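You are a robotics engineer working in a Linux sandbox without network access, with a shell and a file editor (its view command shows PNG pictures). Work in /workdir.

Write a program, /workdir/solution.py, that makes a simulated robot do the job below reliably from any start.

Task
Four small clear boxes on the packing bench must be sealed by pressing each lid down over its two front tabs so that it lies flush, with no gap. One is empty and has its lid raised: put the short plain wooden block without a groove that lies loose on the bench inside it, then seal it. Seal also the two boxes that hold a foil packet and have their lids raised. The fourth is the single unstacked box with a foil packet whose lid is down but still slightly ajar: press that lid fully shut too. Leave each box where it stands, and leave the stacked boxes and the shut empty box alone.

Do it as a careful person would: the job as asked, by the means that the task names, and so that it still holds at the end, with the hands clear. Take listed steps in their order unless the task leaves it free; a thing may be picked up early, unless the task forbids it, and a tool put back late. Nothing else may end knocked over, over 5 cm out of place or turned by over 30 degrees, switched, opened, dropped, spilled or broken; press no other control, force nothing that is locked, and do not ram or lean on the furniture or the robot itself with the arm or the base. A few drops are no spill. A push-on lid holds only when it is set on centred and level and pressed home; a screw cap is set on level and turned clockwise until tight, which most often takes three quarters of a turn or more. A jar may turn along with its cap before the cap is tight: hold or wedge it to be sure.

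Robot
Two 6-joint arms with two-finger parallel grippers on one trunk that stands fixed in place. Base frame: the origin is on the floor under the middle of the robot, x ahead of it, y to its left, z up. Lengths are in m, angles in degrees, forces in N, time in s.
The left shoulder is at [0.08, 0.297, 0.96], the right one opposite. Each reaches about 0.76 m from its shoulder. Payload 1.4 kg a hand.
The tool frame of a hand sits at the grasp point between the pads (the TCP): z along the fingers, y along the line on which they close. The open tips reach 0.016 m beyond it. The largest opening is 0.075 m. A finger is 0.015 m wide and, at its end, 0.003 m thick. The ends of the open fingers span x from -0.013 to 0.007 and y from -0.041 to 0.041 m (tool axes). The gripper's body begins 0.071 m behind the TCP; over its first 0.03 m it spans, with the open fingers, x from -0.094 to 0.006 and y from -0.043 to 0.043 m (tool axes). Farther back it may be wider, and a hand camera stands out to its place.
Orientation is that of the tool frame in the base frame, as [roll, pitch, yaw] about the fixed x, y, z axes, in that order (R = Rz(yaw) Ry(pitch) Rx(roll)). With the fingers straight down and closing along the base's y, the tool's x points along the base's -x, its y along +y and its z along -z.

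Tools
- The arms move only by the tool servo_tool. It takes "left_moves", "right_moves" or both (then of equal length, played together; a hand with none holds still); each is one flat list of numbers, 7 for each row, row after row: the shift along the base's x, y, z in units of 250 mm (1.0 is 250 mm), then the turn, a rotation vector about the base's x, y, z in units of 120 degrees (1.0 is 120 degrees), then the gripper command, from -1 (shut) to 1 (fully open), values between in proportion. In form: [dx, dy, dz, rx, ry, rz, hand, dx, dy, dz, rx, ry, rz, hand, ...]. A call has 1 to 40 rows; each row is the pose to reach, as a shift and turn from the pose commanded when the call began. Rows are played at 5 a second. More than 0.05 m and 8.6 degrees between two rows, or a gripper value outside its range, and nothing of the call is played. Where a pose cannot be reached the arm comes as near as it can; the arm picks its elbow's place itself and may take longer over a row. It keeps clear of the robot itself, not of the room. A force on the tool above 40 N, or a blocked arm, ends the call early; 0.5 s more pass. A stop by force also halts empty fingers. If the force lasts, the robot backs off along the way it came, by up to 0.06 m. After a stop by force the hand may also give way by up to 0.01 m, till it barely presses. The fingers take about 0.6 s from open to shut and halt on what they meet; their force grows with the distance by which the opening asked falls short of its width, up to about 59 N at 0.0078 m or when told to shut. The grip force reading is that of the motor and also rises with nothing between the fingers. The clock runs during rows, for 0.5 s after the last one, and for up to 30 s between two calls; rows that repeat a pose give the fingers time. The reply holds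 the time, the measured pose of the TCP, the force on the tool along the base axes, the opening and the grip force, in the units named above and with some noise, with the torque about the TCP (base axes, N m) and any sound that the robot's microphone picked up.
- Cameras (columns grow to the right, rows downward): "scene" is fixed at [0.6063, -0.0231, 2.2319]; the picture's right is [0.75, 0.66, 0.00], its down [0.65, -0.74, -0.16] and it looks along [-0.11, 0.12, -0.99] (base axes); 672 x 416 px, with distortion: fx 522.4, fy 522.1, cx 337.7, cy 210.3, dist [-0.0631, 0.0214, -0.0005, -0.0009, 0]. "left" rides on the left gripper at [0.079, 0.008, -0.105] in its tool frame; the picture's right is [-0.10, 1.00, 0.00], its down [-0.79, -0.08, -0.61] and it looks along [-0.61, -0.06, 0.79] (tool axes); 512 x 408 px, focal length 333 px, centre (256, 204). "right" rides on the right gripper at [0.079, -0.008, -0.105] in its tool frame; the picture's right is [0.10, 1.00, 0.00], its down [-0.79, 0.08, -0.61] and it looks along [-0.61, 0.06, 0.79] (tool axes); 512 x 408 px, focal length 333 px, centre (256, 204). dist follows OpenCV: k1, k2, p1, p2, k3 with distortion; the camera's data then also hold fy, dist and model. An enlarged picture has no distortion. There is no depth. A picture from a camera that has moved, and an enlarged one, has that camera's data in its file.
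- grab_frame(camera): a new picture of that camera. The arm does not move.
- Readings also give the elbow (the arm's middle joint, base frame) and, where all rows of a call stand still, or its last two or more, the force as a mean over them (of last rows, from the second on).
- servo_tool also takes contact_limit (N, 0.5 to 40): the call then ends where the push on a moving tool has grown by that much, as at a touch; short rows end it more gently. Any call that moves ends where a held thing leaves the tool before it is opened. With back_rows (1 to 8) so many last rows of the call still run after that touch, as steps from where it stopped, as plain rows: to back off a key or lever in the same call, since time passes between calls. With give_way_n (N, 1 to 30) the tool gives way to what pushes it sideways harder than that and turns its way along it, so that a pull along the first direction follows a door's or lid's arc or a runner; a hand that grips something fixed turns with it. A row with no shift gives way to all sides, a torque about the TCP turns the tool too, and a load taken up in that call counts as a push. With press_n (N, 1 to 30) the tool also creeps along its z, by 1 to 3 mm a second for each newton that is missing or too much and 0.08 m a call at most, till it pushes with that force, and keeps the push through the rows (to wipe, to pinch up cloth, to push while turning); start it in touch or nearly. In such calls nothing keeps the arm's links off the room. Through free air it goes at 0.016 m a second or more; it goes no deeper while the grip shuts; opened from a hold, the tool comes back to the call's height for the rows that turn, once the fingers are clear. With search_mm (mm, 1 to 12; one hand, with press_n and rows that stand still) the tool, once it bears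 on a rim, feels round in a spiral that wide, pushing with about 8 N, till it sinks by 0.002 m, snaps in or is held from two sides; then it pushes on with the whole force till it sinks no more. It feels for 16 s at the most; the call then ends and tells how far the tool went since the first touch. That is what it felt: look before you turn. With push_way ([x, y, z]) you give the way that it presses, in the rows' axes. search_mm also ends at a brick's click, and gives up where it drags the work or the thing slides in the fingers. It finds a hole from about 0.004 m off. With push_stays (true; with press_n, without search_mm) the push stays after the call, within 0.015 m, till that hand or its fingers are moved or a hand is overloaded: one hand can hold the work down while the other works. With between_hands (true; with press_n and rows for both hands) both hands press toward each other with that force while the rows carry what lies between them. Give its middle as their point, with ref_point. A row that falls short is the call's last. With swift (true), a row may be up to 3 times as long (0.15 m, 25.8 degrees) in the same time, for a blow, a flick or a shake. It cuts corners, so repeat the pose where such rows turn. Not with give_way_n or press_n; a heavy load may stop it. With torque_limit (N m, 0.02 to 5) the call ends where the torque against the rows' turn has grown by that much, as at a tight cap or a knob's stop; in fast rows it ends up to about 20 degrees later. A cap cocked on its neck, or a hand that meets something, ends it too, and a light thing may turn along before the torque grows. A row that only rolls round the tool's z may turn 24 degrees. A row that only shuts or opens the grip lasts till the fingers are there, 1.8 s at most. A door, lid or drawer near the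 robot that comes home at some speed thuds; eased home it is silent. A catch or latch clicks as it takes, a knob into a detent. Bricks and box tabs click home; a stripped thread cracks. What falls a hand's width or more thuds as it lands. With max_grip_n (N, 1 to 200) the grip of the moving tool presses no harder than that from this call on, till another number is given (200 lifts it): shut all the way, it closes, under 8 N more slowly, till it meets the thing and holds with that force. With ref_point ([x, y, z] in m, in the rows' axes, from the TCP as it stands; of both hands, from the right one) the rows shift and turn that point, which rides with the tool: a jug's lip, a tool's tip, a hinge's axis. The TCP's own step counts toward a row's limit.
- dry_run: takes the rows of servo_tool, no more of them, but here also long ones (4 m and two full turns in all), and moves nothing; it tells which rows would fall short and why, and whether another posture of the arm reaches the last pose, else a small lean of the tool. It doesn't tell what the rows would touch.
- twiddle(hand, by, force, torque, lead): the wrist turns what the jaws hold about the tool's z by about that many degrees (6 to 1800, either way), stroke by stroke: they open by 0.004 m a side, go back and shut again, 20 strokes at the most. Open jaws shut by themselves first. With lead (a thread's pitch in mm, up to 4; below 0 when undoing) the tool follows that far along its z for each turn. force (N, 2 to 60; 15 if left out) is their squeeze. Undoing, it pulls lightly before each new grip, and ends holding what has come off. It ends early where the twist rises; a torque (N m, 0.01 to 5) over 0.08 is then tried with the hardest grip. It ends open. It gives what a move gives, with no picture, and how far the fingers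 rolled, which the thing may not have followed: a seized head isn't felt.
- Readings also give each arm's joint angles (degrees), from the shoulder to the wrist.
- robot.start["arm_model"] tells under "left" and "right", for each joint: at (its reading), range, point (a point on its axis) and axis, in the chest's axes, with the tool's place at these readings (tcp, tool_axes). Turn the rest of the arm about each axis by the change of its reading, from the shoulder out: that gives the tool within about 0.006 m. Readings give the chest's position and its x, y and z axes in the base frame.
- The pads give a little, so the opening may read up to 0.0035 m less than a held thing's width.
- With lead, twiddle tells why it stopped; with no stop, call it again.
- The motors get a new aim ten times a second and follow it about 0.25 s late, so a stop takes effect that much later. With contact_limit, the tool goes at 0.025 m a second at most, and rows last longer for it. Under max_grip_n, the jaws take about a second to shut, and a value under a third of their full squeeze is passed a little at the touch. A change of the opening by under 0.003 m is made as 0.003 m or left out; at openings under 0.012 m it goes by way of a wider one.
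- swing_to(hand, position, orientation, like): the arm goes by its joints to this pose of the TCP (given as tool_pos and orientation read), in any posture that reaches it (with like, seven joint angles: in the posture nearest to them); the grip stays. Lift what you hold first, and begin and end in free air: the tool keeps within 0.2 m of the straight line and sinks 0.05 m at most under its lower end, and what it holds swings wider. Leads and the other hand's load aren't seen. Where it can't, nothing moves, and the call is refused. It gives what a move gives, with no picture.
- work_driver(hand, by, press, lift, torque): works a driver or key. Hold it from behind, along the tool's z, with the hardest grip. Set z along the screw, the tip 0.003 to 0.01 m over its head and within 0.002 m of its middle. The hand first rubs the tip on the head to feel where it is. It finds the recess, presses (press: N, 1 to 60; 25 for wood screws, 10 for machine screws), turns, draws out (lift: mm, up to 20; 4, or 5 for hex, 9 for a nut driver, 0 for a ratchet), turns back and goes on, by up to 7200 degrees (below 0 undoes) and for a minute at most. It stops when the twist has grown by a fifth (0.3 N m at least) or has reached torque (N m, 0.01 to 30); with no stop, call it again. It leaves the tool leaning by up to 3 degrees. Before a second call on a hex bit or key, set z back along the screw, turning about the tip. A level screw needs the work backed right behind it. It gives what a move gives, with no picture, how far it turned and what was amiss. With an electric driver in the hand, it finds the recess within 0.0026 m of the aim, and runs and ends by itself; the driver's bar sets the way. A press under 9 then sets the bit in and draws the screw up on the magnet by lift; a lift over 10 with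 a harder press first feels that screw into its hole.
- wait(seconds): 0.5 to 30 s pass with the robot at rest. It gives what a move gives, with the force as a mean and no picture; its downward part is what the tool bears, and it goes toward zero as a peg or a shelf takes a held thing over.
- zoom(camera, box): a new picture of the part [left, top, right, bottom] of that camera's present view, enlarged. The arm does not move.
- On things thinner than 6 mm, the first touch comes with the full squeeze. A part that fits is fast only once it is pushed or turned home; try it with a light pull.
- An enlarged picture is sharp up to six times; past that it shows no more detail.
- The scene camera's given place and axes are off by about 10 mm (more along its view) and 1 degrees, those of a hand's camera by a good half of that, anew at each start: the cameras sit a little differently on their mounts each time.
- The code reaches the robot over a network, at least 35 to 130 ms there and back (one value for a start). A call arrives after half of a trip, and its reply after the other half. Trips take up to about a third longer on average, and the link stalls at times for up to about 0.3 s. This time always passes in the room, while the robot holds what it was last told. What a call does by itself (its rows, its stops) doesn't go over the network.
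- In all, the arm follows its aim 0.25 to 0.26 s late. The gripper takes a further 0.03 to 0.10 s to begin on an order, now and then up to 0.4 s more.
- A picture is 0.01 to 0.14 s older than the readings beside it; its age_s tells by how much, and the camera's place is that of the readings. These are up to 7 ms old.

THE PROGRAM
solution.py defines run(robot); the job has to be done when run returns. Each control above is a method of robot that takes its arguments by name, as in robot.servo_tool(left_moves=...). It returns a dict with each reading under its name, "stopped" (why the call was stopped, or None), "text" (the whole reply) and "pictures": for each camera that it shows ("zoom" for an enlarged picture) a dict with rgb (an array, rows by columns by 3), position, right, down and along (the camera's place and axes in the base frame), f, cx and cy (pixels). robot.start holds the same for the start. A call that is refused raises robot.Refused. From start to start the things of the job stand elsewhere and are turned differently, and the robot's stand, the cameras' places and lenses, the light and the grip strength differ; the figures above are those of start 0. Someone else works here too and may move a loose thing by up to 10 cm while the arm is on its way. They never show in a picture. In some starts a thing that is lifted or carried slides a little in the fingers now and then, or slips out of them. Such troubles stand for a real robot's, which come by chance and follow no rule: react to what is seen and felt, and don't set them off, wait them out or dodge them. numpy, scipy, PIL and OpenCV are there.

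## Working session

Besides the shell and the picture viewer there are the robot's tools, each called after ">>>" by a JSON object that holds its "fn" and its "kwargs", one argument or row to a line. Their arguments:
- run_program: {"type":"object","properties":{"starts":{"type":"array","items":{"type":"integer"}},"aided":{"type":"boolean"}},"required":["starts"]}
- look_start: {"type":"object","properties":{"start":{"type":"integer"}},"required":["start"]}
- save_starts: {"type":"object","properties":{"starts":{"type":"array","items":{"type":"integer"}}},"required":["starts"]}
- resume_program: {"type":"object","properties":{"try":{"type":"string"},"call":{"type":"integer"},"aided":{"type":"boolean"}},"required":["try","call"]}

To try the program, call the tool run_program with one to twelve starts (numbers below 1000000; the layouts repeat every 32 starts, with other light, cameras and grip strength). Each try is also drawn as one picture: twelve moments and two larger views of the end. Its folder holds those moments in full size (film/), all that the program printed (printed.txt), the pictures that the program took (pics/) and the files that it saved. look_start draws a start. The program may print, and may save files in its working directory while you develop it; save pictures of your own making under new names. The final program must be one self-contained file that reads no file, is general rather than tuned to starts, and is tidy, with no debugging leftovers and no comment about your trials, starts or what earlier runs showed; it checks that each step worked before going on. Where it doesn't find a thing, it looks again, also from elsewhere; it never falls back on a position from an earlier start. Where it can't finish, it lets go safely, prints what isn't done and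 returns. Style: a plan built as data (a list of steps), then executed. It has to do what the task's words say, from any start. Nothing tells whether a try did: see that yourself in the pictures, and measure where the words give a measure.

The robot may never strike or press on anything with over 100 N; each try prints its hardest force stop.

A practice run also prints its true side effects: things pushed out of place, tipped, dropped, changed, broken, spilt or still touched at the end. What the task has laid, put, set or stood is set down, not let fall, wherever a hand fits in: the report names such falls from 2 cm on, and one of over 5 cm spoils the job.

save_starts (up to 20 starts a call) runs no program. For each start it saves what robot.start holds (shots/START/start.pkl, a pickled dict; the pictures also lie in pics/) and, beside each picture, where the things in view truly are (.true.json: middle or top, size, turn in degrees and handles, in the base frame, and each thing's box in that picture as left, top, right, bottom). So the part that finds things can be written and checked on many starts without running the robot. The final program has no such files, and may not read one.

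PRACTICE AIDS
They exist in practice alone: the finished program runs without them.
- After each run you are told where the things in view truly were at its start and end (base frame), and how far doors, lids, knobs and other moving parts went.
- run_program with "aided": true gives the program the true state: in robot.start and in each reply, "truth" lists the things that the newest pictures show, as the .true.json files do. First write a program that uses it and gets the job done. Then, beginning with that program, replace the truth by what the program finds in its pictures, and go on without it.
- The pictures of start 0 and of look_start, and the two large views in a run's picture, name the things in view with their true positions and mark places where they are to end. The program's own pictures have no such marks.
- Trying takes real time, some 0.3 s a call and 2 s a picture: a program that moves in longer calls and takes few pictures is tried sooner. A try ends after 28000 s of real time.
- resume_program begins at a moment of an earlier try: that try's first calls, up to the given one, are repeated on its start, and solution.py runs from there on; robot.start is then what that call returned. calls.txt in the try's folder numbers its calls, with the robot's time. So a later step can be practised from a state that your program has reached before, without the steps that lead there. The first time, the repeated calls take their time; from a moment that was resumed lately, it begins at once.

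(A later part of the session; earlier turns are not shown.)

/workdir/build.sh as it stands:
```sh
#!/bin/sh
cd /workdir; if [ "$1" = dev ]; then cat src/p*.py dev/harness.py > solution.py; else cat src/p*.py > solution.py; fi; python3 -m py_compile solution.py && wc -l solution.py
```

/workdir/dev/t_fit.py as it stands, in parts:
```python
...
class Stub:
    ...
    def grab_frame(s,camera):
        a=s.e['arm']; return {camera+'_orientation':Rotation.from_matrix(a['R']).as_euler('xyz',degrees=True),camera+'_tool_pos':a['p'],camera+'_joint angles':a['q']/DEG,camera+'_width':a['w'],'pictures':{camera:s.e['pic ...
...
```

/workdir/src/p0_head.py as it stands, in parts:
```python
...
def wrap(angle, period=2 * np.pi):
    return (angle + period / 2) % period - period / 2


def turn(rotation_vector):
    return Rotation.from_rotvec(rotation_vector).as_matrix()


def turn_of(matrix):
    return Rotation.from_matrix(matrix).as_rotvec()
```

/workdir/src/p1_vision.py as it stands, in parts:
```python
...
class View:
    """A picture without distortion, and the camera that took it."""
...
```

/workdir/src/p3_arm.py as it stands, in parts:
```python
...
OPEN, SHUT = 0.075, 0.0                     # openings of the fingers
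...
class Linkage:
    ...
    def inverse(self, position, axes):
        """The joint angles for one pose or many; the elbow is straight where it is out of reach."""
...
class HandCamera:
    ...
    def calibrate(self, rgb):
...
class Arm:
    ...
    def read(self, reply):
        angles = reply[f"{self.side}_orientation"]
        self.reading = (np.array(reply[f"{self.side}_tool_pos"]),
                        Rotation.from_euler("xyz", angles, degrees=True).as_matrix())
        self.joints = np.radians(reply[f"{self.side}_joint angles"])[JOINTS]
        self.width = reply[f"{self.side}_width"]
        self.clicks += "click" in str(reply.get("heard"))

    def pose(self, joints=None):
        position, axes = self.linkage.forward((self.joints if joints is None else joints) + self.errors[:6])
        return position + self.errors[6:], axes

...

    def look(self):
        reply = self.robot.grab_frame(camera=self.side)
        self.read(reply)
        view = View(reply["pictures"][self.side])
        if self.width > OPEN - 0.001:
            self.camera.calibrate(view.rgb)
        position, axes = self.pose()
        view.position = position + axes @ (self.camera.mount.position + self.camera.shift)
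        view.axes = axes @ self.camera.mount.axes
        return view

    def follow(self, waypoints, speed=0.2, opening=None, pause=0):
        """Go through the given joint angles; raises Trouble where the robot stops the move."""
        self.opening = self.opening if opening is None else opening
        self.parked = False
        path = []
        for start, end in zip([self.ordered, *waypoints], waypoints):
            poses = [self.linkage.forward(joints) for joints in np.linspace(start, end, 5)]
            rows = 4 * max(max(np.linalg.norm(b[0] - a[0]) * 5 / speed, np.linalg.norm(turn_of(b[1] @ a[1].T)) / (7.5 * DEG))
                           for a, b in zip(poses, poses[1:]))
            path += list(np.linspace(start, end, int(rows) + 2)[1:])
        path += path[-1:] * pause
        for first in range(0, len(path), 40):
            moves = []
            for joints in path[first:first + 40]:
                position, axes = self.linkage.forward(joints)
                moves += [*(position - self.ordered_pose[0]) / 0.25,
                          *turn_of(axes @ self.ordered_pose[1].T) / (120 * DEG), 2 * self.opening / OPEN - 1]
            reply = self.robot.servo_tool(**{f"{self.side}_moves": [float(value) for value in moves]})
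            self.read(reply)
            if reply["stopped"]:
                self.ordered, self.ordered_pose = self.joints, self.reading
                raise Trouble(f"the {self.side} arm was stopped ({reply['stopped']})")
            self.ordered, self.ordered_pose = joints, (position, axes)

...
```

```bash
cd /workdir && python3 - <<'E'
s=open('src/p3_arm.py').read()
old=s[s.index("    def look(self):"):s.index("    def follow(")]
new='''    def look(self):
        """A picture of the hand's camera, with the place and axes that the camera truly has."""
        view = View(self.robot.grab_frame(camera=self.side)["pictures"][self.side])
        mount = self.camera.mount
        if self.width > OPEN - 0.001:
            self.camera.calibrate(view.rgb)
        axes = turn(turn_of(view.axes @ mount.axes.T))
        settled = view.position - axes @ mount.position, axes
        self.joints = self.joints + wrap(self.linkage.inverse(*settled) - self.linkage.inverse(*self.reading))
        self.reading = settled
        position, axes = self.pose()
        view.position, view.axes = position + axes @ (mount.position + self.camera.shift), axes @ mount.axes
        return view

'''
open('src/p3_arm.py','w').write(s.replace(old,new))
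E
./build.sh dev
```

```text
1147 solution.py
```

>>> {"fn": "run_program", "kwargs": {
  "starts": [4,22],
  "aided": true
}}

```text
start 4: the program ran to its end; ended at 217 s after 123 calls; force stops 0; side effects: none; picture: runs/012_start4/film.png
truly, at the start (base frame, m): highest block of the red basin middle [0.433, -0.137, 0.771], turned -166.0 degrees; reserve clear box top [0.596, -0.099, 0.763], turned -52.0 degrees; reserve clear box lid middle [0.639, -0.066, 0.841], turned to 85.0 degrees (shut 0.0, open 175.0); top box of the fourth front stack from the left li middle [0.354, 0.27, 0.841], turned to 80.0 degrees (shut 0.0, open 175.0); top box of the third front stack from the left lid middle [0.475, 0.085, 0.841], turned to 80.0 degrees (shut 0.0, open 175.0); single packed box lid middle [0.759, 0.358, 0.801], turned to 3.8 degrees (shut 0.0, open 175.0); boxed foil packet middle [0.318, 0.242, 0.775], turned -52.0 degrees; top box of the fourth front stack from the left middle [0.314, 0.238, 0.773], turned -52.0 degrees; boxed foil packet middle [0.434, 0.053, 0.775], turned -52.0 degrees; top box of the third front stack from the left middle [0.435, 0.053, 0.773], turned -52.0 degrees; long foil scrap middle [0.327, 0.357, 0.761], its own corners [[0.3, 0.37, 0.76], [0.337, 0.329, 0.76], [0.354, 0.345, 0.76], [0.317, 0.385, 0.76]], 100% lying open; empty clear box lid middle [0.42, 0.411, 0.794], turned to 0.0 degrees (shut 0.0, open 175.0); teal flowered mat middle [0.51, 0.308, 0.762], its own corners [[0.39, 0.31, 0.762], [0.47, 0.197, 0.762], [0.626, 0.306, 0.762], [0.547, 0.419, 0.762]], 100% lying open; empty clear box middle [0.419, 0.411, 0.774], turned -143.0 degrees; used foil sheet middle [0.246, 0.488, 0.777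], its own corners [[0.171, 0.493, 0.771], [0.259, 0.409, 0.763], [0.313, 0.479, 0.785], [0.24, 0.569, 0.79]], 100% lying open; blue flowered mat middle [0.602, 0.189, 0.762], its own corners [[0.483, 0.196, 0.762], [0.567, 0.078, 0.762], [0.718, 0.183, 0.762], [0.635, 0.301, 0.762]], 100% lying open
truly, at the end (base frame, m): highest block of the red basin middle [0.602, -0.091, 0.775], turned 128.0 degrees; reserve clear box top [0.596, -0.099, 0.763], turned -52.0 degrees; reserve clear box lid middle [0.595, -0.1, 0.794], turned to -0.0 degrees (shut 0.0, open 175.0); top box of the fourth front stack from the left li middle [0.314, 0.239, 0.794], turned to -0.0 degrees (shut 0.0, open 175.0); top box of the third front stack from the left lid middle [0.435, 0.053, 0.794], turned to -0.0 degrees (shut 0.0, open 175.0); single packed box lid middle [0.771, 0.364, 0.797], turned to -0.0 degrees (shut 0.0, open 175.0); boxed foil packet middle [0.434, 0.052, 0.775], turned -52.0 degrees; top box of the third front stack from the left middle [0.435, 0.053, 0.773], turned -52.0 degrees; reserve clear box middle [0.595, -0.1, 0.773], turned -52.0 degrees; loose foil packet middle [0.637, 0.052, 0.771], turned 37.0 degrees; square foil scrap middle [0.657, -0.016, 0.763], its own corners [[0.655, 0.006, 0.76], [0.635, -0.021, 0.76], [0.658, -0.038, 0.764], [0.678, -0.011, 0.765]], 100% lying open; used foil sheet middle [0.172, 0.538, 0.761], its own corners [[0.215, 0.627, 0.776], [0.084, 0.499, 0.737], [0.129, 0.449, 0.747], [0.26, 0.578, 0.788]], 100% lying open; used foil sheet middle [0.268, 0.549, 0.799], its own corners [[0.192, 0.514, 0.771], [0.325, 0.472, 0.803], [0.381, 0.568, 0.807], [0.178, 0.644, 0.814]], 90% lying open; blue flowered mat middle [0.602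, 0.189, 0.762], its own corners [[0.483, 0.196, 0.762], [0.567, 0.078, 0.762], [0.718, 0.183, 0.762], [0.635, 0.301, 0.762]], 100% lying open; used foil sheet middle [0.246, 0.488, 0.777], its own corners [[0.171, 0.493, 0.771], [0.259, 0.409, 0.763], [0.313, 0.479, 0.785], [0.24, 0.569, 0.79]], 100% lying open; boxed foil packet middle [0.318, 0.242, 0.775], turned -52.0 degrees
truly, parts that move: reserve clear box lid turns from 0 (shut) to 175 (open) degrees: 85 at the start, -0 to 85.1 on the way, -0 at the end; top box of the fourth front stack from the left li turns from 0 (shut) to 175 (open) degrees: 80 at the start, -0 to 80 on the way, -0 at the end; top box of the third front stack from the left lid turns from 0 (shut) to 175 (open) degrees: 80 at the start, -0 to 80 on the way, -0 at the end; single packed box lid turns from 0 (shut) to 175 (open) degrees: 3.8 at the start, -0 to 3.8 on the way, -0 at the end; empty clear box lid turns from 0 (shut) to 175 (open) degrees: 0 at the start, 0 to 0 on the way, 0 at the end; large clear box lid turns from 0 (shut) to 175 (open) degrees: -0 at the start, -0 to -0 on the way, -0 at the end; large clear box lid turns from 0 (shut) to 175 (open) degrees: -0 at the start, -0 to -0 on the way, -0 at the end; large clear box lid turns from 0 (shut) to 175 (open) degrees: -0 at the start, -0 to -0 on the way, -0 at the end
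real 272 cpu 37

start 22: the program ran to its end; ended at 363 s after 231 calls; force stops 0; side effects: none; picture: runs/012_start22/film.png
truly, at the start (base frame, m): highest block of the red basin middle [0.209, -0.25, 0.771], turned 43.0 degrees; reserve clear box top [0.352, -0.156, 0.763], turned -92.0 degrees; reserve clear box lid middle [0.406, -0.158, 0.841], turned to 85.0 degrees (shut 0.0, open 175.0); top box of the fourth front stack from the left li middle [0.405, 0.282, 0.841], turned to 80.0 degrees (shut 0.0, open 175.0); top box of the third front stack from the left lid middle [0.378, 0.063, 0.841], turned to 80.0 degrees (shut 0.0, open 175.0); single packed box lid middle [0.771, 0.088, 0.801], turned to 3.8 degrees (shut 0.0, open 175.0); boxed foil packet middle [0.326, 0.065, 0.775], turned -92.0 degrees; top box of the third front stack from the left middle [0.327, 0.065, 0.773], turned -92.0 degrees; boxed foil packet middle [0.359, 0.284, 0.775], turned -92.0 degrees; reserve clear box middle [0.35, -0.156, 0.773], turned -92.0 degrees; top box of the fourth front stack from the left middle [0.354, 0.284, 0.773], turned -92.0 degrees; square foil scrap middle [0.452, -0.132, 0.763], its own corners [[0.465, -0.114, 0.76], [0.432, -0.122, 0.76], [0.439, -0.149, 0.764], [0.472, -0.141, 0.765]], 100% lying open; blue flowered mat middle [0.542, 0.061, 0.762], its own corners [[0.456, 0.142, 0.762], [0.443, -0.002, 0.762], [0.627, -0.019, 0.762], [0.64, 0.125, 0.762]], 100% lying open; loose foil packet middle [0.481, -0.067, 0.771], turned -3.0 degrees; teal flowered mat middle [0.548, 0.211, 0.762], its own corners [[0.459, 0.29, 0.762], [0.447, 0.151, 0.762], [0.636, 0.134, 0.762], [0.648, 0.272, 0.762]], 100% lying open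; half-round grooved block middle [0.562, -0.233, 0.9], turned 155.0 degrees
truly, at the end (base frame, m): highest block of the red basin middle [0.381, -0.155, 0.775], turned 87.0 degrees; reserve clear box top [0.349, -0.152, 0.763], turned -93.0 degrees; reserve clear box lid middle [0.447, -0.157, 0.814], turned to 142.9 degrees (shut 0.0, open 175.0); top box of the fourth front stack from the left li middle [0.354, 0.284, 0.794], turned to -0.0 degrees (shut 0.0, open 175.0); top box of the third front stack from the left lid middle [0.328, 0.066, 0.794], turned to -0.0 degrees (shut 0.0, open 175.0); single packed box lid middle [0.779, 0.097, 0.797], turned to -0.0 degrees (shut 0.0, open 175.0)
truly, parts that move: reserve clear box lid turns from 0 (shut) to 175 (open) degrees: 85 at the start, 45.6 to 142.9 on the way, 142.9 at the end; top box of the fourth front stack from the left li turns from 0 (shut) to 175 (open) degrees: 80 at the start, -0 to 80 on the way, -0 at the end; top box of the third front stack from the left lid turns from 0 (shut) to 175 (open) degrees: 80 at the start, -0 to 80 on the way, -0 at the end; single packed box lid turns from 0 (shut) to 175 (open) degrees: 3.8 at the start, -0 to 3.8 on the way, -0 at the end; empty clear box lid turns from 0 (shut) to 175 (open) degrees: 0 at the start, 0 to 0 on the way, 0 at the end; stacked clear box lid turns from 0 (shut) to 175 (open) degrees: -0 at the start, -0 to -0 on the way, -0 at the end; stacked clear box lid turns from 0 (shut) to 175 (open) degrees: -0 at the start, -0 to -0 on the way, -0 at the end; stacked clear box lid turns from 0 (shut) to 175 (open) degrees: -0 at the start, -0 to -0 on the way, -0 at the end
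could not press the lid of the empty box: the tabs did not click
could not press the lid of the empty box: the tabs did not click
could not press the lid of the empty box: the tabs did not click
could not press the lid of the empty box: the tabs did not click
could not press the lid of the first open box with foil: the tabs did not click
could not press the lid of the first open box with foil: the tabs did not click
not done: press the lid of the empty box
real 1921 cpu 44
```

```bash
cd /workdir; cat runs/012_start4/log.txt | cut -c1-220
```

```text
  8.4 box B [0.441 0.036 0.807] 38.9 79.4 1.23 True 0.01
  8.4 box C [0.763 0.339 0.789] 34.0 2.0 1.19 True 0.00
  8.4 box ? [0.421 0.387 0.799] 128.2 2.0 1.18 False 0.01
  8.4 box E [ 0.603 -0.125  0.791] 39.1 86.3 1.10 False 0.04
  8.4 box A [0.319 0.217 0.8  ] 38.8 80.2 1.03 True 0.00
  8.4 box ? [0.963 0.389 0.814] -140.5 2.0 0.74 True 0.23
  8.4 box ? [0.865 0.372 0.786] 33.9 73.0 0.38 False 0.36
  8.4 blocks [([4, -31, -2], 0.5, 0.8)]
 22.2 fit E 0.35 d [-4 39  5] [ 2.4 -0.3 -0.7] lid 84.5 dist 0.32 dep 68
 22.2   insp right err (array([  7, -21,   1]), 0.2, 85.0) dq [-0.2 -0.   0.6  0.7  1.6 -1. ] [  8 -18   0] mount [-3 -4 -6]
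 22.2 blocks [([580, 318, -7], 13.2, 8.2), ([2, 15, -8], 1.1, 1.0)]
 28.1 blocks [([8, -17, -8], 0.6, 0.4)]
 31.4 blocks [([4, -19, -6], 0.7, 0.2)]
 34.0   edge right [ 0.43  -0.158  0.799] off [-3 -2 -2] [-0.4  0.5 -0.1] tilt 0 lag [ 0.   0.6 -0.  -0.5 -0.4 -0.3] F [-1.4, -1.7, 1.4]
 35.2   edge right [ 0.434 -0.156  0.785] off [-1 -1  0] [-0.  -0.1  0. ] tilt 0 lag [ 0.   0.9 -0.5 -0.3 -0.4 -0.2] F [0.9, 0.0, 1.9]
 36.4   edge right [ 0.437 -0.156  0.775] off [-1 -1  0] [-0.1  0.1  0. ] tilt 0 lag [ 0.1  1.  -0.9 -0.2 -0.4 -0.2] F [-3.9, -2.5, 1.2]
 36.4 blocks [([4, -23, -4], 1.0, 0.2)]
 38.1    MOVED K [-1  4  0] z 0.771
 38.1 held [0 0 9] change [ 0  0 -1] [-0. -1. -0.] misfit 0.2 w 0.0241
 39.6    MOVED K [-4 -2 44] z 0.815
 42.4    MOVED K [110  -6   5] z 0.82
 42.4 held [ 0  1 10] change [0 0 0] [-0.  -0.4 -0. ] misfit 0.2 w 0.0241
 44.1    MOVED K [62 43  0] z 0.82
 44.1 held [0 1 9] change [0 0 0] [0.  0.5 0. ] misfit 0.2 w 0.0241
 45.6    MOVED K [ 4  6 -9] z 0.811
 45.6   edge right [ 0.605 -0.12   0.817] off [1 1 2] [0.  0.  0.1] tilt 30 lag [ 0.3  0.8 -0.5 -0.6 -0.3  0.4] F [-7.3, -2.5, 1.4]
 46.8    MOVED K [  2   0 -14] z 0.797
 46.8   edge right [ 0.605 -0.12   0.801] off [3 1 3] [ 0.2 -0.7  0.1] tilt 30 lag [ 0.2  0.8 -0.1 -0.3 -0.3  0.5] F [-0.4, -1.2, 2.8]
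 47.9    MOVED K [ -3   0 -16] z 0.781
 47.9   edge right [ 0.605 -0.12   0.789] off [-1  0 -1] [ 0.1 -0.1  0.1] tilt 30 lag [ 0.2  0.9 -0.5  0.1 -0.2  0.5] F [-3.3, -1.0, 1.4]
 49.5    MOVED K [ 5  4 -6] z 0.775
 51.9    MOVED K [-6 -3  0] z 0.775
 55.5 fit E 0.35 d [ 3 -4  3] [ 0.4 -1.6 -0.3] lid 84.4 dist 0.33 dep 65
 55.5   insp right err (array([  8, -22,   1]), -0.2, 85.1) dq [ 0.6  0.   0.9  1.   2.1 -0. ] [ 11 -21   1] mount [-3 -4 -6]
 55.5 blocks [([15, -22, -7], 0.8, 0.7)]
 55.5 >> done: put the block into the empty box
 58.9 fit E 0.36 d [0 0 1] [ 0.1 -0.5  0.2] lid 84.2 dist 0.33 dep 65
 58.9   insp right err (array([  8, -22,   2]), -0.1, 85.1) dq [0.7 0.  1.  1.1 2.2 0.2] [ 12 -21   0] mount [-3 -4 -6]
 67.3   edge right [ 0.667 -0.068  0.92 ] off [-11  -5 -18] [-1.   2.2 -0.3] tilt 35 lag [  0.2   5.7 -11.4   5.8   0.2  -0.3] F [1.9, -0.3, -0.1]
 68.7   edge right [ 0.667 -0.068  0.89 ] off [ -5  -2 -10] [-0.9  1.9 -0.1] tilt 35 lag [ 0.2  1.3 -1.4  0.5 -0.1 -0.3] F [-5.6, -2.7, -0.5]
 78.4 fit E 0.27 d [ 0  0 -1] [-0.5  0.1 -0.6] lid 1.7 dist 0.33 dep 65
 78.4   insp right err (array([  8, -22,   0]), -0.6, 3.8) dq [0.8 0.  1.  1.1 2.1 0.1] [ 12 -23   0] mount [-3 -4 -6]
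 78.4 >> done: lower the lid of the empty box
 82.0 fit E 0.27 d [1 1 0] [-0.7  0.1 -0.1] lid 1.5 dist 0.33 dep 65
 82.0   insp right err (array([  8, -21,   1]), -0.7, 3.8) dq [0.8 0.  1.  1.1 2.  0.2] [ 12 -23   0] mount [-3 -4 -6]
 89.3   edge right [ 0.588 -0.133  0.834] off [ -7   1 -14] [0.8 1.3 0. ] tilt 4 lag [  1.8   5.6 -12.1   7.9   3.6   2.4] F [2.3, 0.5, 0.3]
 90.5   edge right [ 0.588 -0.133  0.821] off [-4  2 -6] [1.  0.6 0. ] tilt 4 lag [ 1.8  4.3 -7.7  5.5  3.6  2.4] F [6.5, 1.9, 3.2]
 91.9   edge right [ 0.588 -0.133  0.8  ] off [-6  2 13] [1.  0.5 0. ] tilt 4 lag [ 1.9  5.2 -5.1  2.2  3.6  2.3] F [10.0, 1.8, 8.4]
 92.7   push tip [ 583 -133  797] q [ 13.5  67.1  38.9  67.7  83.3 100.4] lag [ 1.4  3.2 -2.3  2.7  4.1  2. ] F [8.3, 1.5, 6.7] [2.4, 80.0, 80.0, 3.8]
 93.5   push tip [ 582 -134  796] q [ 13.4  67.3  38.7  67.9  83.1 100.3] lag [ 1.5  3.8 -1.7  2.7  4.8  2.1] F [-10.7, -2.3, 6.1] [2.5, 80.0, 80.0, 3.8]
 94.2   push tip [ 582 -134  795] q [ 13.3  67.2  39.2  67.5  82.9 100.2] lag [ 1.6  4.6 -1.8  3.3  5.4  2.2] F [-9.9, -2.0, 8.0] [2.3, 80.0, 80.0, 3.8]
 95.1   push tip [ 582 -134  794] q [ 13.3  67.2  39.4  67.3  82.9 100.2] lag [ 1.7  5.4 -1.7  3.7  5.9  2.2] F [6.5, 1.2, 11.3] [1.9, 80.0, 80.0, 3.8]
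 95.9    HEARD click STOP None
 95.9   push tip [ 581 -134  791] q [ 13.3  67.   40.5  66.5  82.9 100.2] lag [ 1.7  6.3 -2.4  4.7  6.3  2.2] F [-6.6, -2.5, 10.5] [-0.0, 80.0, 80.0, 3.8]
 98.5 >> done: press the lid of the empty box
105.0 fit B 0.34 d [1 8 1] [ 0.7  0.  -0.3] lid 79.6 dist 0.31 dep 67
105.0   insp right err (array([  4, -19,   1]), 0.2, 80.0) dq [ 1.  -0.   0.9  1.2  2.1  0.2] [ 13 -25  -1] mount [-3 -4 -6]
112.4   edge right [0.493 0.077 0.922] off [ -8   1 -20] [0.  2.9 0.7] tilt 20 lag [ 2.   3.4 -8.9  5.4  4.4  2.6] F [6.0, 4.4, 1.0]
114.0   edge right [0.493 0.077 0.892] off [ -9   1 -23] [-0.3  3.3  0.7] tilt 20 lag [ 1.9  0.4 -3.2  2.5  4.4  2.5] F [4.2, 2.0, 0.3]
124.0 fit B 0.25 d [ 1 -1  1] [-0.   0.6 -0.4] lid 0.9 dist 0.32 dep 67
124.0   insp right err (array([  5, -20,   1]), -0.2, 3.8) dq [1.  0.  0.9 1.2 2.1 0.2] [ 12 -26  -1] mount [-3 -4 -6]
124.0 >> done: lower the lid of the first open box with foil
127.6 fit B 0.26 d [0 0 0] [0.2 0.3 0.2] lid 1.7 dist 0.32 dep 67
127.6   insp right err (array([  5, -20,   1]), 0.0, 3.8) dq [1.  0.  0.8 1.1 2.2 0.3] [ 12 -26  -1] mount [-3 -4 -6]
133.5   edge right [0.426 0.023 0.834] off [ 0 -4  3] [11.   3.9 11.1] tilt 0 lag [ 6.1  4.5 -8.1  8.2 13.9 17. ] F [-3.9, -3.3, 0.5]
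134.7   edge right [0.426 0.023 0.821] off [-2 -4  3] [10.8  4.2 11.1] tilt 0 lag [ 6.   4.3 -7.6  7.7 13.9 16.9] F [-7.6, -5.6, 0.6]
135.9   edge right [0.426 0.023 0.802] off [ 1 -3 12] [11.2  3.6 11. ] tilt 0 lag [ 6.   4.4 -5.8  6.5 13.9 16.8] F [6.2, 3.0, 5.5]
137.2   push tip [429  15 801] q [30.2 66.8 44.4 66.3 62.1 42.7] lag [ 4.9 -3.   6.1 -2.9 15.5 16. ] F [-0.7, 0.2, 0.9] [-0.0, 3.6, 80.0, 3.8]
138.0   push tip [430  15 799] q [30.2 67.1 44.1 66.3 62.2 42.6] lag [ 4.9 -2.6  6.7 -3.2 16.3 16.1] F [5.0, 3.8, 3.9] [-0.0, 3.1, 80.0, 3.8]
138.8   push tip [429  15 798] q [30.2 67.1 44.3 66.2 62.3 42.6] lag [ 4.9 -2.   6.8 -3.3 17.  16.1] F [-4.4, 0.0, 4.3] [-0.0, 3.1, 80.0, 3.8]
139.5   push tip [430  14 797] q [30.1 67.3 44.2 66.2 62.3 42.6] lag [ 5.  -1.5  7.3 -3.6 17.8 16. ] F [5.0, 2.6, 5.8] [-0.0, 2.5, 80.0, 3.8]
140.3   push tip [430  14 796] q [30.1 67.4 44.3 66.1 62.2 42.5] lag [ 5.  -0.9  7.5 -3.8 18.7 16.1] F [-0.3, 1.5, 8.0] [-0.0, 2.3, 80.0, 3.8]
141.1    HEARD click STOP None
141.1   push tip [429  14 793] q [30.  67.3 45.3 65.2 61.9 42.5] lag [ 5.1 -0.2  6.8 -3.2 19.9 16.1] F [5.4, 3.8, 9.8] [-0.0, -0.0, 80.0, 3.8]
143.7 >> done: press the lid of the first open box with foil
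152.3 fit A 0.28 d [-5 21 -1] [-0.2  0.7 -0.2] lid 80.8 dist 0.28 dep 68
152.3   insp left err (array([  1, -19,   0]), 0.2, 80.0) dq [-0.  -0.1 -0.3 -0.2  0.2  0.1] [  0 -16  -1] mount [-6 -3  6]
158.3   edge left [0.374 0.267 0.922] off [-1  0 -1] [-0.1 -0.3 -0.1] tilt 0 lag [-0.2  0.7  0.2 -0.1 -0.1 -0.1] F [-4.7, -0.9, 0.5]
159.7   edge left [0.374 0.267 0.892] off [-1  0  0] [-0.   0.4 -0.2] tilt 0 lag [-0.2  0.4  0.5 -0.6 -0.1  0.1] F [0.0, -0.4, 1.8]
167.9 fit A 0.27 d [1 0 2] [-0.4  1.   0.2] lid 2.8 dist 0.28 dep 68
167.9   insp left err (array([  1, -19,   1]), 0.3, 3.8) dq [-0.  -0.1 -0.5 -0.4  0.5  0. ] [ -3 -17  -2] mount [-6 -3  6]
167.9 >> done: lower the lid of the second open box with foil
171.4 fit A 0.29 d [-1  0  0] [-0.6  1.3  0. ] lid 1.6 dist 0.28 dep 68
171.4   insp left err (array([  1, -19,   1]), 0.3, 3.8) dq [-0.  -0.1 -0.7 -0.6  0.7  0. ] [ -5 -18  -4] mount [-6 -3  6]
179.2   edge left [0.301 0.209 0.834] off [0 1 0] [0.1 0.1 0.1] tilt 0 lag [-0.   0.3  0.6 -0.5 -0.1 -0.3] F [-0.4, 0.4, 1.7]
180.4   edge left [0.301 0.209 0.821] off [0 0 0] [ 0.1  0.1 -0. ] tilt 0 lag [-0.   0.3  0.6 -0.7 -0.1 -0.2] F [-0.5, -0.4, 1.4]
181.6   edge left [0.301 0.209 0.81 ] off [0 0 2] [ 0.  -0.1 -0.1] tilt 0 lag [-0.   0.7  0.6 -1.  -0.2 -0.1] F [3.2, -2.0, 4.6]
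182.3   push tip [300 209 796] q [ 18.9  17.7 124.9  38.7  89.3 -13.3] lag [-0.   1.2  0.7 -0.8 -0.  -0.1] F [4.8, -2.2, 6.5] [-0.0, -0.0, 2.2, 3.8]
183.1   push tip [300 209 796] q [ 18.8  17.7 125.   38.6  89.3 -13.4] lag [ 0.1  1.5  0.8 -1.2 -0.1 -0.1] F [-0.2, -0.7, 8.6] [-0.0, -0.0, 2.1, 3.8]
183.9   push tip [300 209 795] q [ 18.8  17.8 125.   38.5  89.3 -13.3] lag [ 0.   1.8  1.1 -1.7 -0.1 -0.2] F [-0.4, -0.4, 8.8] [-0.0, -0.0, 1.8, 3.8]
184.7    HEARD click STOP None
184.7   push tip [300 209 793] q [ 18.9  18.2 125.1  38.1  89.2 -13.3] lag [-0.1  1.7  1.2 -1.9 -0.  -0.2] F [0.1, -1.4, 8.7] [-0.0, -0.0, 0.1, 3.8]
186.7 >> done: press the lid of the second open box with foil
194.0 fit C 0.30 d [-3  7  9] [-0.3  0.2 -0.5] lid 3.8 dist 0.33 dep 60
194.0   insp left err (array([  1, -15,   2]), 0.3, 3.8) dq [ 0.1  0.3 -0.7 -0.8  0.9  0.1] [ -6 -19  -3] mount [-6 -3  6]
199.9   edge left [0.735 0.332 0.837] off [2 1 2] [ 0.  -0.4  0. ] tilt 38 lag [ 0.2  1.1 -0.7  0.2  0.4  0.3] F [-1.0, 0.4, 0.9]
201.1   edge left [0.735 0.332 0.824] off [ 2  1 -4] [ 0.  -0.5  0.1] tilt 38 lag [ 0.2  0.7 -1.   1.4  0.5  0.3] F [3.9, 1.6, 0.3]
202.3    MOVED C [4 1 0] z 0.79
202.3   edge left [0.735 0.332 0.802] off [ 6  1 16] [ 0.2 -1.8  0.1] tilt 38 lag [0.3 0.9 1.1 0.9 0.5 0.2] F [2.1, 0.5, 3.4]
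203.3    MOVED C [3 0 0] z 0.79
203.3   push tip [754 335 805] q [ -8.9  76.6  33.   31.1  86.1 100.8] lag [-0.   2.3  0.3  4.4  0.6 -0.3] F [8.9, 2.5, 3.6] [-0.0, -0.0, -0.0, 3.1]
204.3   push tip [753 337 803] q [ -9.   76.8  32.9  31.1  86.4 100.8] lag [ 0.   3.1  0.9  6.2  0.9 -0.6] F [-9.2, -1.4, 5.2] [-0.0, -0.0, -0.0, 3.0]
205.2   push tip [754 339 802] q [ -9.1  77.7  31.3  32.   86.6 100.8] lag [ 0.1  3.1  3.1  7.   1.2 -0.9] F [7.8, 1.2, 5.9] [-0.0, -0.0, -0.0, 2.3]
206.2    HEARD click STOP None
206.2   push tip [754 340 798] q [ -9.   77.7  32.1  31.2  87.1 100.8] lag [-0.   4.1  2.9  9.6  1.2 -1.2] F [9.2, 1.6, 7.8] [-0.0, -0.0, -0.0, -0.0]
208.9 >> done: press the lid of the ajar box
```

View /workdir/runs/012_start4/film.png

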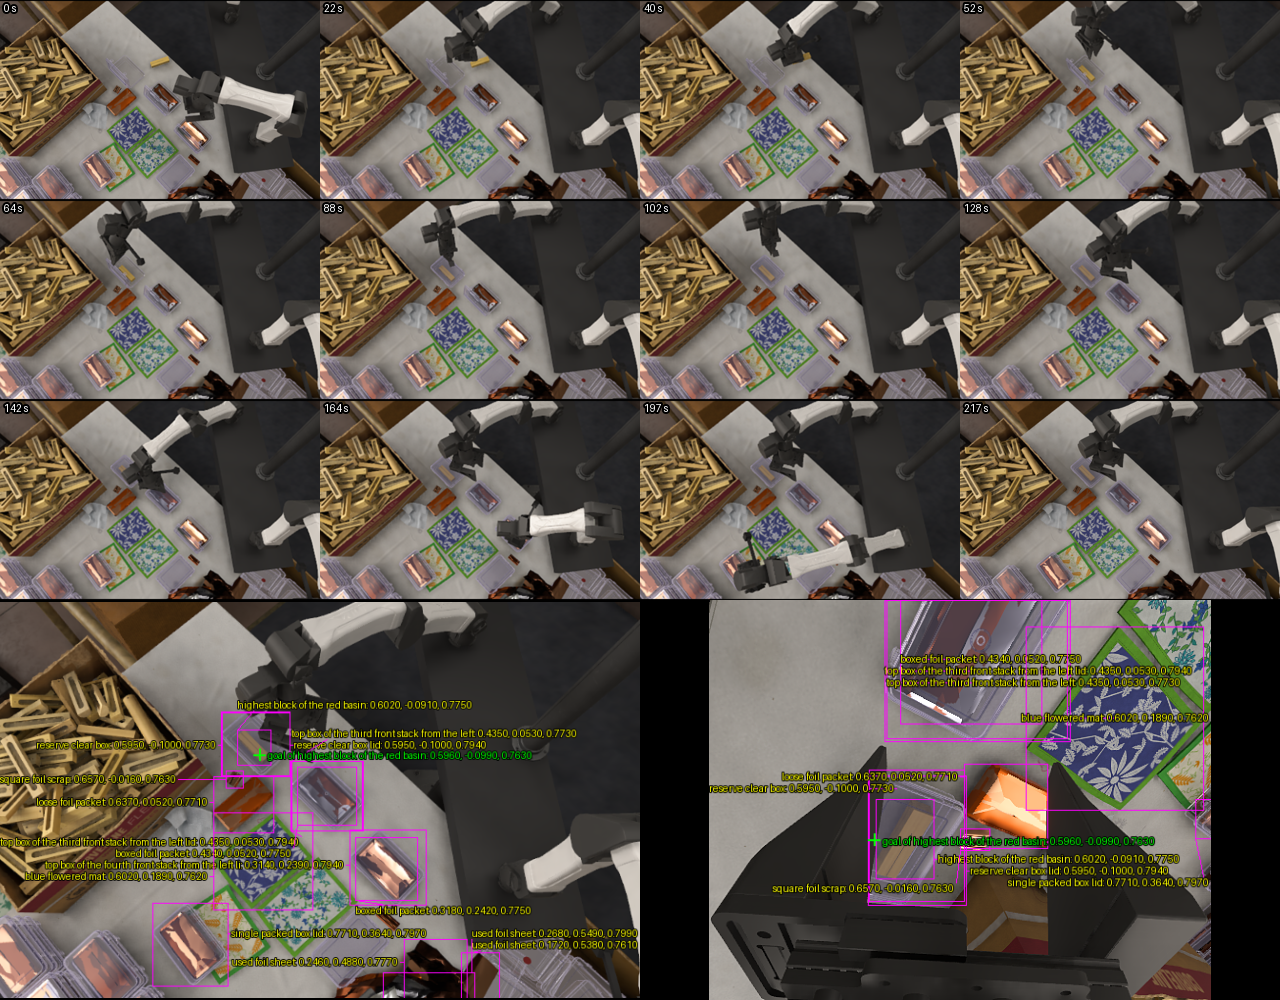

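```bash
cd /workdir && ls runs/012_start4; sed -n 40,100p runs/012_start4/calls.txt | cut -c1-260; cut -c1-200 runs/012_start22/log.txt | grep -v "push tip" | sed -n 1,110p
```

```text
calls.txt
data.pkl
film
film.png
log.txt
pics
printed.txt
solution.py
40 76.2 s servo_tool
41 78.4 s servo_tool
42 78.4 s grab_frame
43 82.0 s servo_tool
44 82.0 s grab_frame
45 85.8 s servo_tool
46 87.8 s servo_tool
47 89.3 s servo_tool
48 90.5 s servo_tool
49 91.9 s servo_tool
50 92.7 s servo_tool
51 93.5 s servo_tool
52 94.2 s servo_tool
53 95.1 s servo_tool
54 95.9 s servo_tool
55 96.9 s servo_tool
56 98.5 s servo_tool
57 102.0 s servo_tool
58 105.0 s servo_tool
59 105.0 s grab_frame
60 110.0 s servo_tool
61 111.0 s servo_tool
62 112.4 s servo_tool
63 114.0 s servo_tool
64 118.3 s servo_tool
65 121.4 s servo_tool
66 124.0 s servo_tool
67 124.0 s grab_frame
68 127.6 s servo_tool
69 127.7 s grab_frame
70 130.1 s servo_tool
71 131.9 s servo_tool
72 133.5 s servo_tool
73 134.7 s servo_tool
74 135.9 s servo_tool
75 137.2 s servo_tool
76 138.0 s servo_tool
77 138.8 s servo_tool
78 139.5 s servo_tool
79 140.3 s servo_tool
80 141.1 s servo_tool
81 142.1 s servo_tool
82 143.7 s servo_tool
83 146.7 s servo_tool
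84 147.7 s servo_tool
85 152.3 s servo_tool
86 152.3 s grab_frame
87 156.4 s servo_tool
88 157.1 s servo_tool
89 158.3 s servo_tool
90 159.7 s servo_tool
91 163.9 s servo_tool
92 166.5 s servo_tool
93 167.9 s servo_tool
94 168.0 s grab_frame
95 171.4 s servo_tool
96 171.5 s grab_frame
97 176.2 s servo_tool
98 178.0 s servo_tool
99 179.2 s servo_tool
100 180.4 s servo_tool
 10.5 box ? [0.557 0.337 0.799] 87.4 2.0 1.32 False 0.01
 10.5 box B [0.343 0.052 0.811] -1.6 80.7 1.32 True 0.00
 10.5 box A [0.369 0.272 0.807] -1.8 79.6 1.28 True 0.02
 10.5 box E [ 0.367 -0.168  0.811] -1.5 84.4 1.22 False 0.00
 10.5 box C [0.785 0.079 0.804] -6.8 2.0 1.06 True 0.00
 10.5 box ? [1.023 0.526 0.763] 176.3 2.0 0.74 True 0.17
 10.5 box ? [1.007 0.339 0.792] 176.2 81.2 0.58 True 0.25
 10.5 blocks [([4, -14, -1], 0.4, 0.6), ([674, 991, 4], -68.7, 4.6)]
 22.9 fit E 0.31 d [-2 24  0] [ 1.6 -1.1  1.1] lid 84.2 dist 0.30 dep 68
 22.9   insp right err (array([ 6, -8,  0]), 0.3, 85.0) dq [-0.3  0.1  0.7  0.6  1.1  0.7] [ 6 -9  4] mount [-3 -4 -6]
 22.9 blocks []
 27.9 blocks [([2, -8, -5], -0.0, 0.4)]
 31.1 blocks [([-2, -9, -4], 0.1, 0.2)]
 34.0   edge right [ 0.225 -0.242  0.803] off [2 1 1] [ 0.2 -0.2 -0. ] tilt 20 lag [ 0.3  0.2  0.6 -0.4 -0.1  0.1] F [0.7, -1.1, 1.2]
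 35.2   edge right [ 0.225 -0.242  0.788] off [-1  0 -1] [ 0.1 -0.   0.1] tilt 20 lag [ 0.1  0.2  0.4 -0.1 -0.1  0.1] F [0.7, 0.2, 2.3]
 36.2   edge right [ 0.224 -0.243  0.778] off [-1  0  1] [-0.   0.1 -0. ] tilt 20 lag [ 0.1  0.5  0.3 -0.4 -0.   0. ] F [-0.2, 0.0, 3.1]
 36.2 blocks [([-3, -8, -5], -0.1, 0.5)]
 38.1 held [15  1 18] change [-3  1  0] [-0.   9.9 -0. ] misfit 1.5 w 0.0243
 39.5    MOVED K [-3 -1 49] z 0.82
 42.8    MOVED K [74 89 -5] z 0.815
 42.8 held [15  1 21] change [1 0 2] [0.  1.3 0. ] misfit 2.1 w 0.0241
 44.7    MOVED K [71  0  5] z 0.82
 44.7 held [16  1 21] change [0 0 1] [ 0.  -0.6  0. ] misfit 1.6 w 0.0241
 46.1    MOVED K [  3   3 -11] z 0.809
 46.1   edge right [ 0.352 -0.146  0.824] off [0 0 0] [0.1 0.2 0.1] tilt 27 lag [-0.1  0.4 -0.4 -0.3  0.1  0. ] F [-2.2, -2.0, 0.7]
 47.4    MOVED K [  3   3 -14] z 0.795
 47.4   edge right [ 0.352 -0.146  0.808] off [2 3 2] [ 0.7 -0.3  0.1] tilt 27 lag [-0.   0.5  0.1 -0.1  0.3  0.1] F [0.3, 0.8, 1.2]
 48.6    MOVED K [ 2 -5 -8] z 0.787
 48.6   edge right [ 0.352 -0.146  0.796] off [ 3 -1  6] [-0.8 -1.4  0. ] tilt 27 lag [-0.1  1.1  0.1 -0.2 -1.2  0.4] F [-0.7, -0.7, 5.0]
 50.7    MOVED K [  5   1 -12] z 0.775
 59.1 fit E 0.29 d [2 1 1] [ 0.1 -0.5 -0.4] lid 84.4 dist 0.30 dep 68
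 59.1   insp right err (array([ 7, -8,  0]), 0.1, 85.0) dq [-0.3  0.1  0.8  0.7  1.   0.5] [ 7 -9  4] mount [-3 -4 -6]
 59.1 blocks [([11, -8, -8], -0.6, 0.6)]
 59.1 >> done: put the block into the empty box
 62.8 fit E 0.31 d [-1  0 -1] [-0.5 -0.  -0.1] lid -2.4 dist 0.30 dep 68
 62.8   insp right err (array([ 7, -8, -1]), 0.0, 85.0) dq [-0.3  0.1  0.8  0.7  0.9  0.5] [  8 -10   4] mount [-3 -4 -6]
 62.8 >> done: lower the lid of the empty box
 66.7 fit E 0.31 d [0 1 0] [-0.4 -0.   0.1] lid -2.6 dist 0.30 dep 68
 66.7   insp right err (array([ 7, -7,  0]), 0.1, 85.0) dq [-0.3  0.1  0.8  0.7  0.8  0.5] [  8 -11   4] mount [-3 -4 -6]
 75.0   edge right [ 0.338 -0.163  0.827] off [3 0 4] [ 0.3 -0.9 -0.1] tilt 0 lag [ 0.5  1.   0.8 -0.4 -0.1  0.2] F [0.3, -1.7, 4.0]
 76.3    MOVED K [29  3  4] z 0.781
 76.3    MOVED E [11  1 -5] z 0.782
 76.3   edge right [ 0.338 -0.163  0.814] off [ 4  2 10] [ 0.3 -1.4 -0.2] tilt 0 lag [ 0.3  2.5  1.4 -1.1 -0.7 -0.2] F [-2.0, -3.4, 8.6]
 77.7   edge right [ 0.338 -0.163  0.802] off [16  2 16] [ 0.3 -4.6 -0.8] tilt 0 lag [ 0.3  5.   2.1 -0.4 -3.  -0.9] F [-4.5, -4.9, 18.6]
 85.9    MOVED K [2 0 2] z 0.783
 87.2    MOVED K [-12   0  -8] z 0.775
 87.2    MOVED E [-15   0   8] z 0.787
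 87.2 >> could not press the lid of the empty box: the tabs did not click
 93.0 fit E 0.30 d [-2  3  0] [-0.2  0.1 -1.6] lid -2.4 dist 0.29 dep 68
 93.0   insp right err (array([ 8, -8,  0]), 0.0, 142.6) dq [-0.2  0.1  0.8  0.7  0.7  0.3] [  8 -12   4] mount [-3 -4 -6]
101.4   edge right [ 0.332 -0.159  0.827] off [0 0 1] [ 0.1 -0.2 -0. ] tilt 0 lag [-0.1  0.4  0.7 -0.5 -0.1 -0.4] F [-0.2, 0.2, 2.3]
102.7   edge right [ 0.332 -0.159  0.814] off [-1 -1 -1] [ 0.1 -0.2  0.1] tilt 0 lag [-0.2  0.7 -0.   0.3 -0.1 -0.4] F [-0.5, -0.1, 2.5]
103.9   edge right [ 0.332 -0.159  0.803] off [-3 -3 -2] [-0.7  0.9  0.2] tilt 0 lag [-0.2  0.2 -0.  -0.4 -0.2 -0.2] F [-2.8, -1.1, 1.0]
118.9 >> could not press the lid of the empty box: the tabs did not click
124.8 fit E 0.29 d [-1  0  0] [-0.1  0.2 -0. ] lid -2.4 dist 0.30 dep 68
124.8   insp right err (array([ 7, -8,  0]), 0.0, 142.7) dq [-0.2  0.1  0.7  0.7  0.7  0.3] [  8 -12   4] mount [-3 -4 -6]
133.0   edge right [ 0.336 -0.16   0.828] off [-2 -2 -2] [-0.2  0.5  0.1] tilt 0 lag [ 0.1  0.   0.8 -0.6  0.2  0.1] F [-1.5, -1.2, 0.5]
134.2   edge right [ 0.336 -0.16   0.815] off [0 0 0] [ 0.2 -0.2  0. ] tilt 0 lag [ 0.2  0.2  0.7 -0.4  0.3  0.2] F [0.5, 0.2, 2.2]
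135.4   edge right [ 0.336 -0.16   0.803] off [-2 -1 -2] [-0.2  0.5  0. ] tilt 0 lag [ 0.2 -0.1  0.7 -0.6  0.4  0.2] F [-0.3, -1.2, 1.5]
150.5 >> could not press the lid of the empty box: the tabs did not click
156.3 fit E 0.29 d [0 0 0] [-0.1  0.1 -0. ] lid -2.3 dist 0.29 dep 68
156.3   insp right err (array([ 7, -8,  0]), -0.0, 142.8) dq [-0.2  0.1  0.7  0.6  0.7  0.3] [  8 -12   4] mount [-3 -4 -6]
164.5   edge right [ 0.328 -0.159  0.828] off [-1 -1 -1] [ 0.1  0.2 -0.1] tilt 0 lag [ 0.2  0.7  0.1 -0.1  0.5 -0.1] F [0.7, -0.7, 2.2]
165.8   edge right [ 0.328 -0.159  0.815] off [0 0 0] [-0.4  0.3  0.1] tilt 0 lag [ 0.2  0.2  0.8 -0.8  0.3 -0.1] F [0.5, -0.7, 1.6]
167.0   edge right [ 0.328 -0.159  0.803] off [1 0 0] [-0.1 -0.2  0.2] tilt 0 lag [ 0.1  0.2  0.7 -0.6  0.1  0. ] F [1.1, 0.1, 0.9]
181.9 >> could not press the lid of the empty box: the tabs did not click
189.9 fit B 0.25 d [ 2 10  3] [ 0.3 -1.1 -0.2] lid 78.2 dist 0.30 dep 66
189.9   insp right err (array([ 8, -1,  3]), -0.0, 80.0) dq [0.  0.2 0.7 0.8 0.6 0.5] [  9 -15   4] mount [-3 -4 -6]
196.0   edge right [0.397 0.062 0.923] off [-21  -7  -1] [ 0.2 -0.1  9.5] tilt 0 lag [ -3.6  10.6 -18.3  10.4   0.1  10.9] F [0.1, 1.4, 0.7]
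197.7   edge right [0.397 0.062 0.893] off [-25  -7  11] [1.  1.  9.4] tilt 0 lag [ -3.5   8.5 -11.2   5.1   1.5  10.9] F [2.8, 2.6, 7.1]
202.3    MOVED B [2 3 0] z 0.787
207.6 fit B 0.21 d [1 4 1] [0.7 0.1 0.6] lid 3.3 dist 0.31 dep 60
207.6   insp right err (array([ 6, -1,  3]), 0.5, 3.8) dq [0.1 0.3 0.6 0.8 0.7 0.6] [  9 -15   4] mount [-3 -4 -6]
207.6 >> done: lower the lid of the first open box with foil
211.0 fit B 0.22 d [0 0 0] [0.9 0.1 0.1] lid 2.2 dist 0.32 dep 60
211.0   insp right err (array([ 6, -1,  3]), 0.6, 3.8) dq [-0.   0.4  0.6  0.8  0.7  0.5] [  9 -14   4] mount [-3 -4 -6]
218.9   edge right [0.318 0.067 0.837] off [-25  -7   4] [  0.1   0.5 -20.5] tilt 0 lag [ -2.5   7.5 -11.    5.8   2.5 -23.1] F [-3.3, -4.8, -0.1]
220.1   edge right [0.318 0.067 0.824] off [-22  -8   5] [  0.1   0.  -20.5] tilt 0 lag [ -2.5   7.4 -10.6   5.9   2.5 -22.9] F [-2.0, -1.8, 1.3]
221.4   edge right [0.318 0.067 0.808] off [-21  -6  10] [  0.5  -0.1 -20.5] tilt 0 lag [ -2.4   7.6  -9.9   5.3   2.6 -22.9] F [0.1, 0.7, 2.1]
222.8    MOVED B [-47  -1  59] z 0.846
223.7    MOVED B [ 44  -2 -59] z 0.787
225.3 >> could not press the lid of the first open box with foil: the tabs did not click
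232.4 fit B 0.26 d [ 2 -2  0] [ 0.5  1.7 -2.1] lid -0.2 dist 0.32 dep 58
232.4   insp right err (array([11,  0,  3]), 0.4, 3.8) dq [-0.   0.5  0.5  0.8  0.9  0.3] [  8 -14   4] mount [-3 -4 -6]
238.7   edge right [0.315 0.067 0.834] off [-41   0   8] [ 1.1 -1.  -7. ] tilt 0 lag [ -7.3  10.7 -14.7   8.   -2.9 -14.3] F [-1.7, -3.0, 1.9]
239.9   edge right [0.315 0.067 0.821] off [-40   1   8] [ 1.1 -1.  -7. ] tilt 0 lag [ -7.3  10.3 -14.2   7.8  -2.9 -14.3] F [-0.6, 1.1, 1.9]
241.1   edge right [0.315 0.067 0.803] off [-41   1   9] [ 0.9 -0.8 -6.9] tilt 0 lag [ -7.4  10.1 -13.9   7.6  -2.8 -14.3] F [-1.5, -0.7, 1.9]
245.1 >> could not press the lid of the first open box with foil: the tabs did not click
250.1 fit B 0.25 d [-4 -1 -2] [0.5 0.5 0.4] lid 1.9 dist 0.30 dep 66
250.1   insp right err (array([ 8, -1,  1]), 0.8, 3.8) dq [-0.1  0.5  0.5  0.8  0.9  0.2] [  7 -13   4] mount [-3 -4 -6]
257.2   edge right [0.317 0.066 0.834] off [-1  0  2] [ 0.4  0.  -0.6] tilt 0 lag [-1.2  3.1 -2.2  2.5  0.7 -2.3] F [-0.2, 0.8, 2.1]
258.4   edge right [0.317 0.066 0.821] off [0 0 3] [0.1 0.  0.2] tilt 0 lag [-1.2  2.8 -2.1  2.1  0.8 -2.1] F [-2.3, -2.9, 0.4]
259.7   edge right [0.317 0.066 0.805] off [ 2  2 10] [ 0.8 -0.7  0.2] tilt 0 lag [-1.1  3.8 -1.9  1.6  0.7 -1.8] F [0.1, 1.5, 4.8]
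268.5    HEARD click STOP None
271.2 >> done: press the lid of the first open box with foil
285.2 fit A 0.32 d [-8  3  1] [-1.   0.9  1.8] lid 79.2 dist 0.28 dep 69
285.2   insp left err (array([ 6, -4,  1]), 0.2, 80.0) dq [ 0.5 -0.1 -0.4 -0.3  0.9 -1.1] [ 2 -4 -2] mount [-11   5  10]
293.2   edge left [0.424 0.278 0.921] off [ 1 -1  1] [ 0.1  0.  -0.2] tilt 0 lag [-0.4  0.5  0.4 -0.4 -0.2  0.2] F [-1.0, -0.8, 2.1]
294.9   edge left [0.424 0.278 0.891] off [-1  1  0] [-0.   0.2  0.1] tilt 0 lag [-0.2  0.4  0.5 -0.6 -0.1  0.3] F [0.0, -0.1, 1.8]
304.9 fit A 0.34 d [0 0 1] [0.3 0.7 0.2] lid 1.2 dist 0.28 dep 68
304.9   insp left err (array([ 6, -4,  1]), 0.3, 3.8) dq [ 0.5 -0.1 -0.5 -0.5  0.7 -1.1] [-1 -3 -3] mount [-11   5  10]
304.9 >> done: lower the lid of the second open box with foil
308.3 fit A 0.36 d [-1  0  0] [0.1 0.6 0. ] lid 1.3 dist 0.27 dep 68
308.3   insp left err (array([ 5, -4,  0]), 0.3, 3.8) dq [ 0.5 -0.1 -0.6 -0.6  0.7 -1.1] [-1 -3 -4] mount [-12   5  11]
315.8   edge left [0.342 0.28  0.833] off [1 0 1] [0.  0.1 0.2] tilt 0 lag [ 0.2  0.5  0.6 -0.8 -0.1  0.5] F [0.4, 0.2, 2.0]
317.0   edge left [0.342 0.28  0.82 ] off [ 1 -1 -3] [ 0.  -0.1  0.2] tilt 0 lag [ 0.   0.1  0.4 -0.  -0.1  0.1] F [1.1, 0.3, 0.6]
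318.1   edge left [0.342 0.28  0.809] off [1 0 4] [ 0.1 -0.3  0.3] tilt 0 lag [-0.   0.9  0.5 -0.7 -0.1 -0.2] F [-0.7, -0.9, 6.0]
323.1    HEARD click STOP None
325.2 >> done: press the lid of the second open box with foil
330.6 fit C 0.27 d [-7 -1 11] [-0.1 -0.7  0.2] lid 3.7 dist 0.34 dep 54
```

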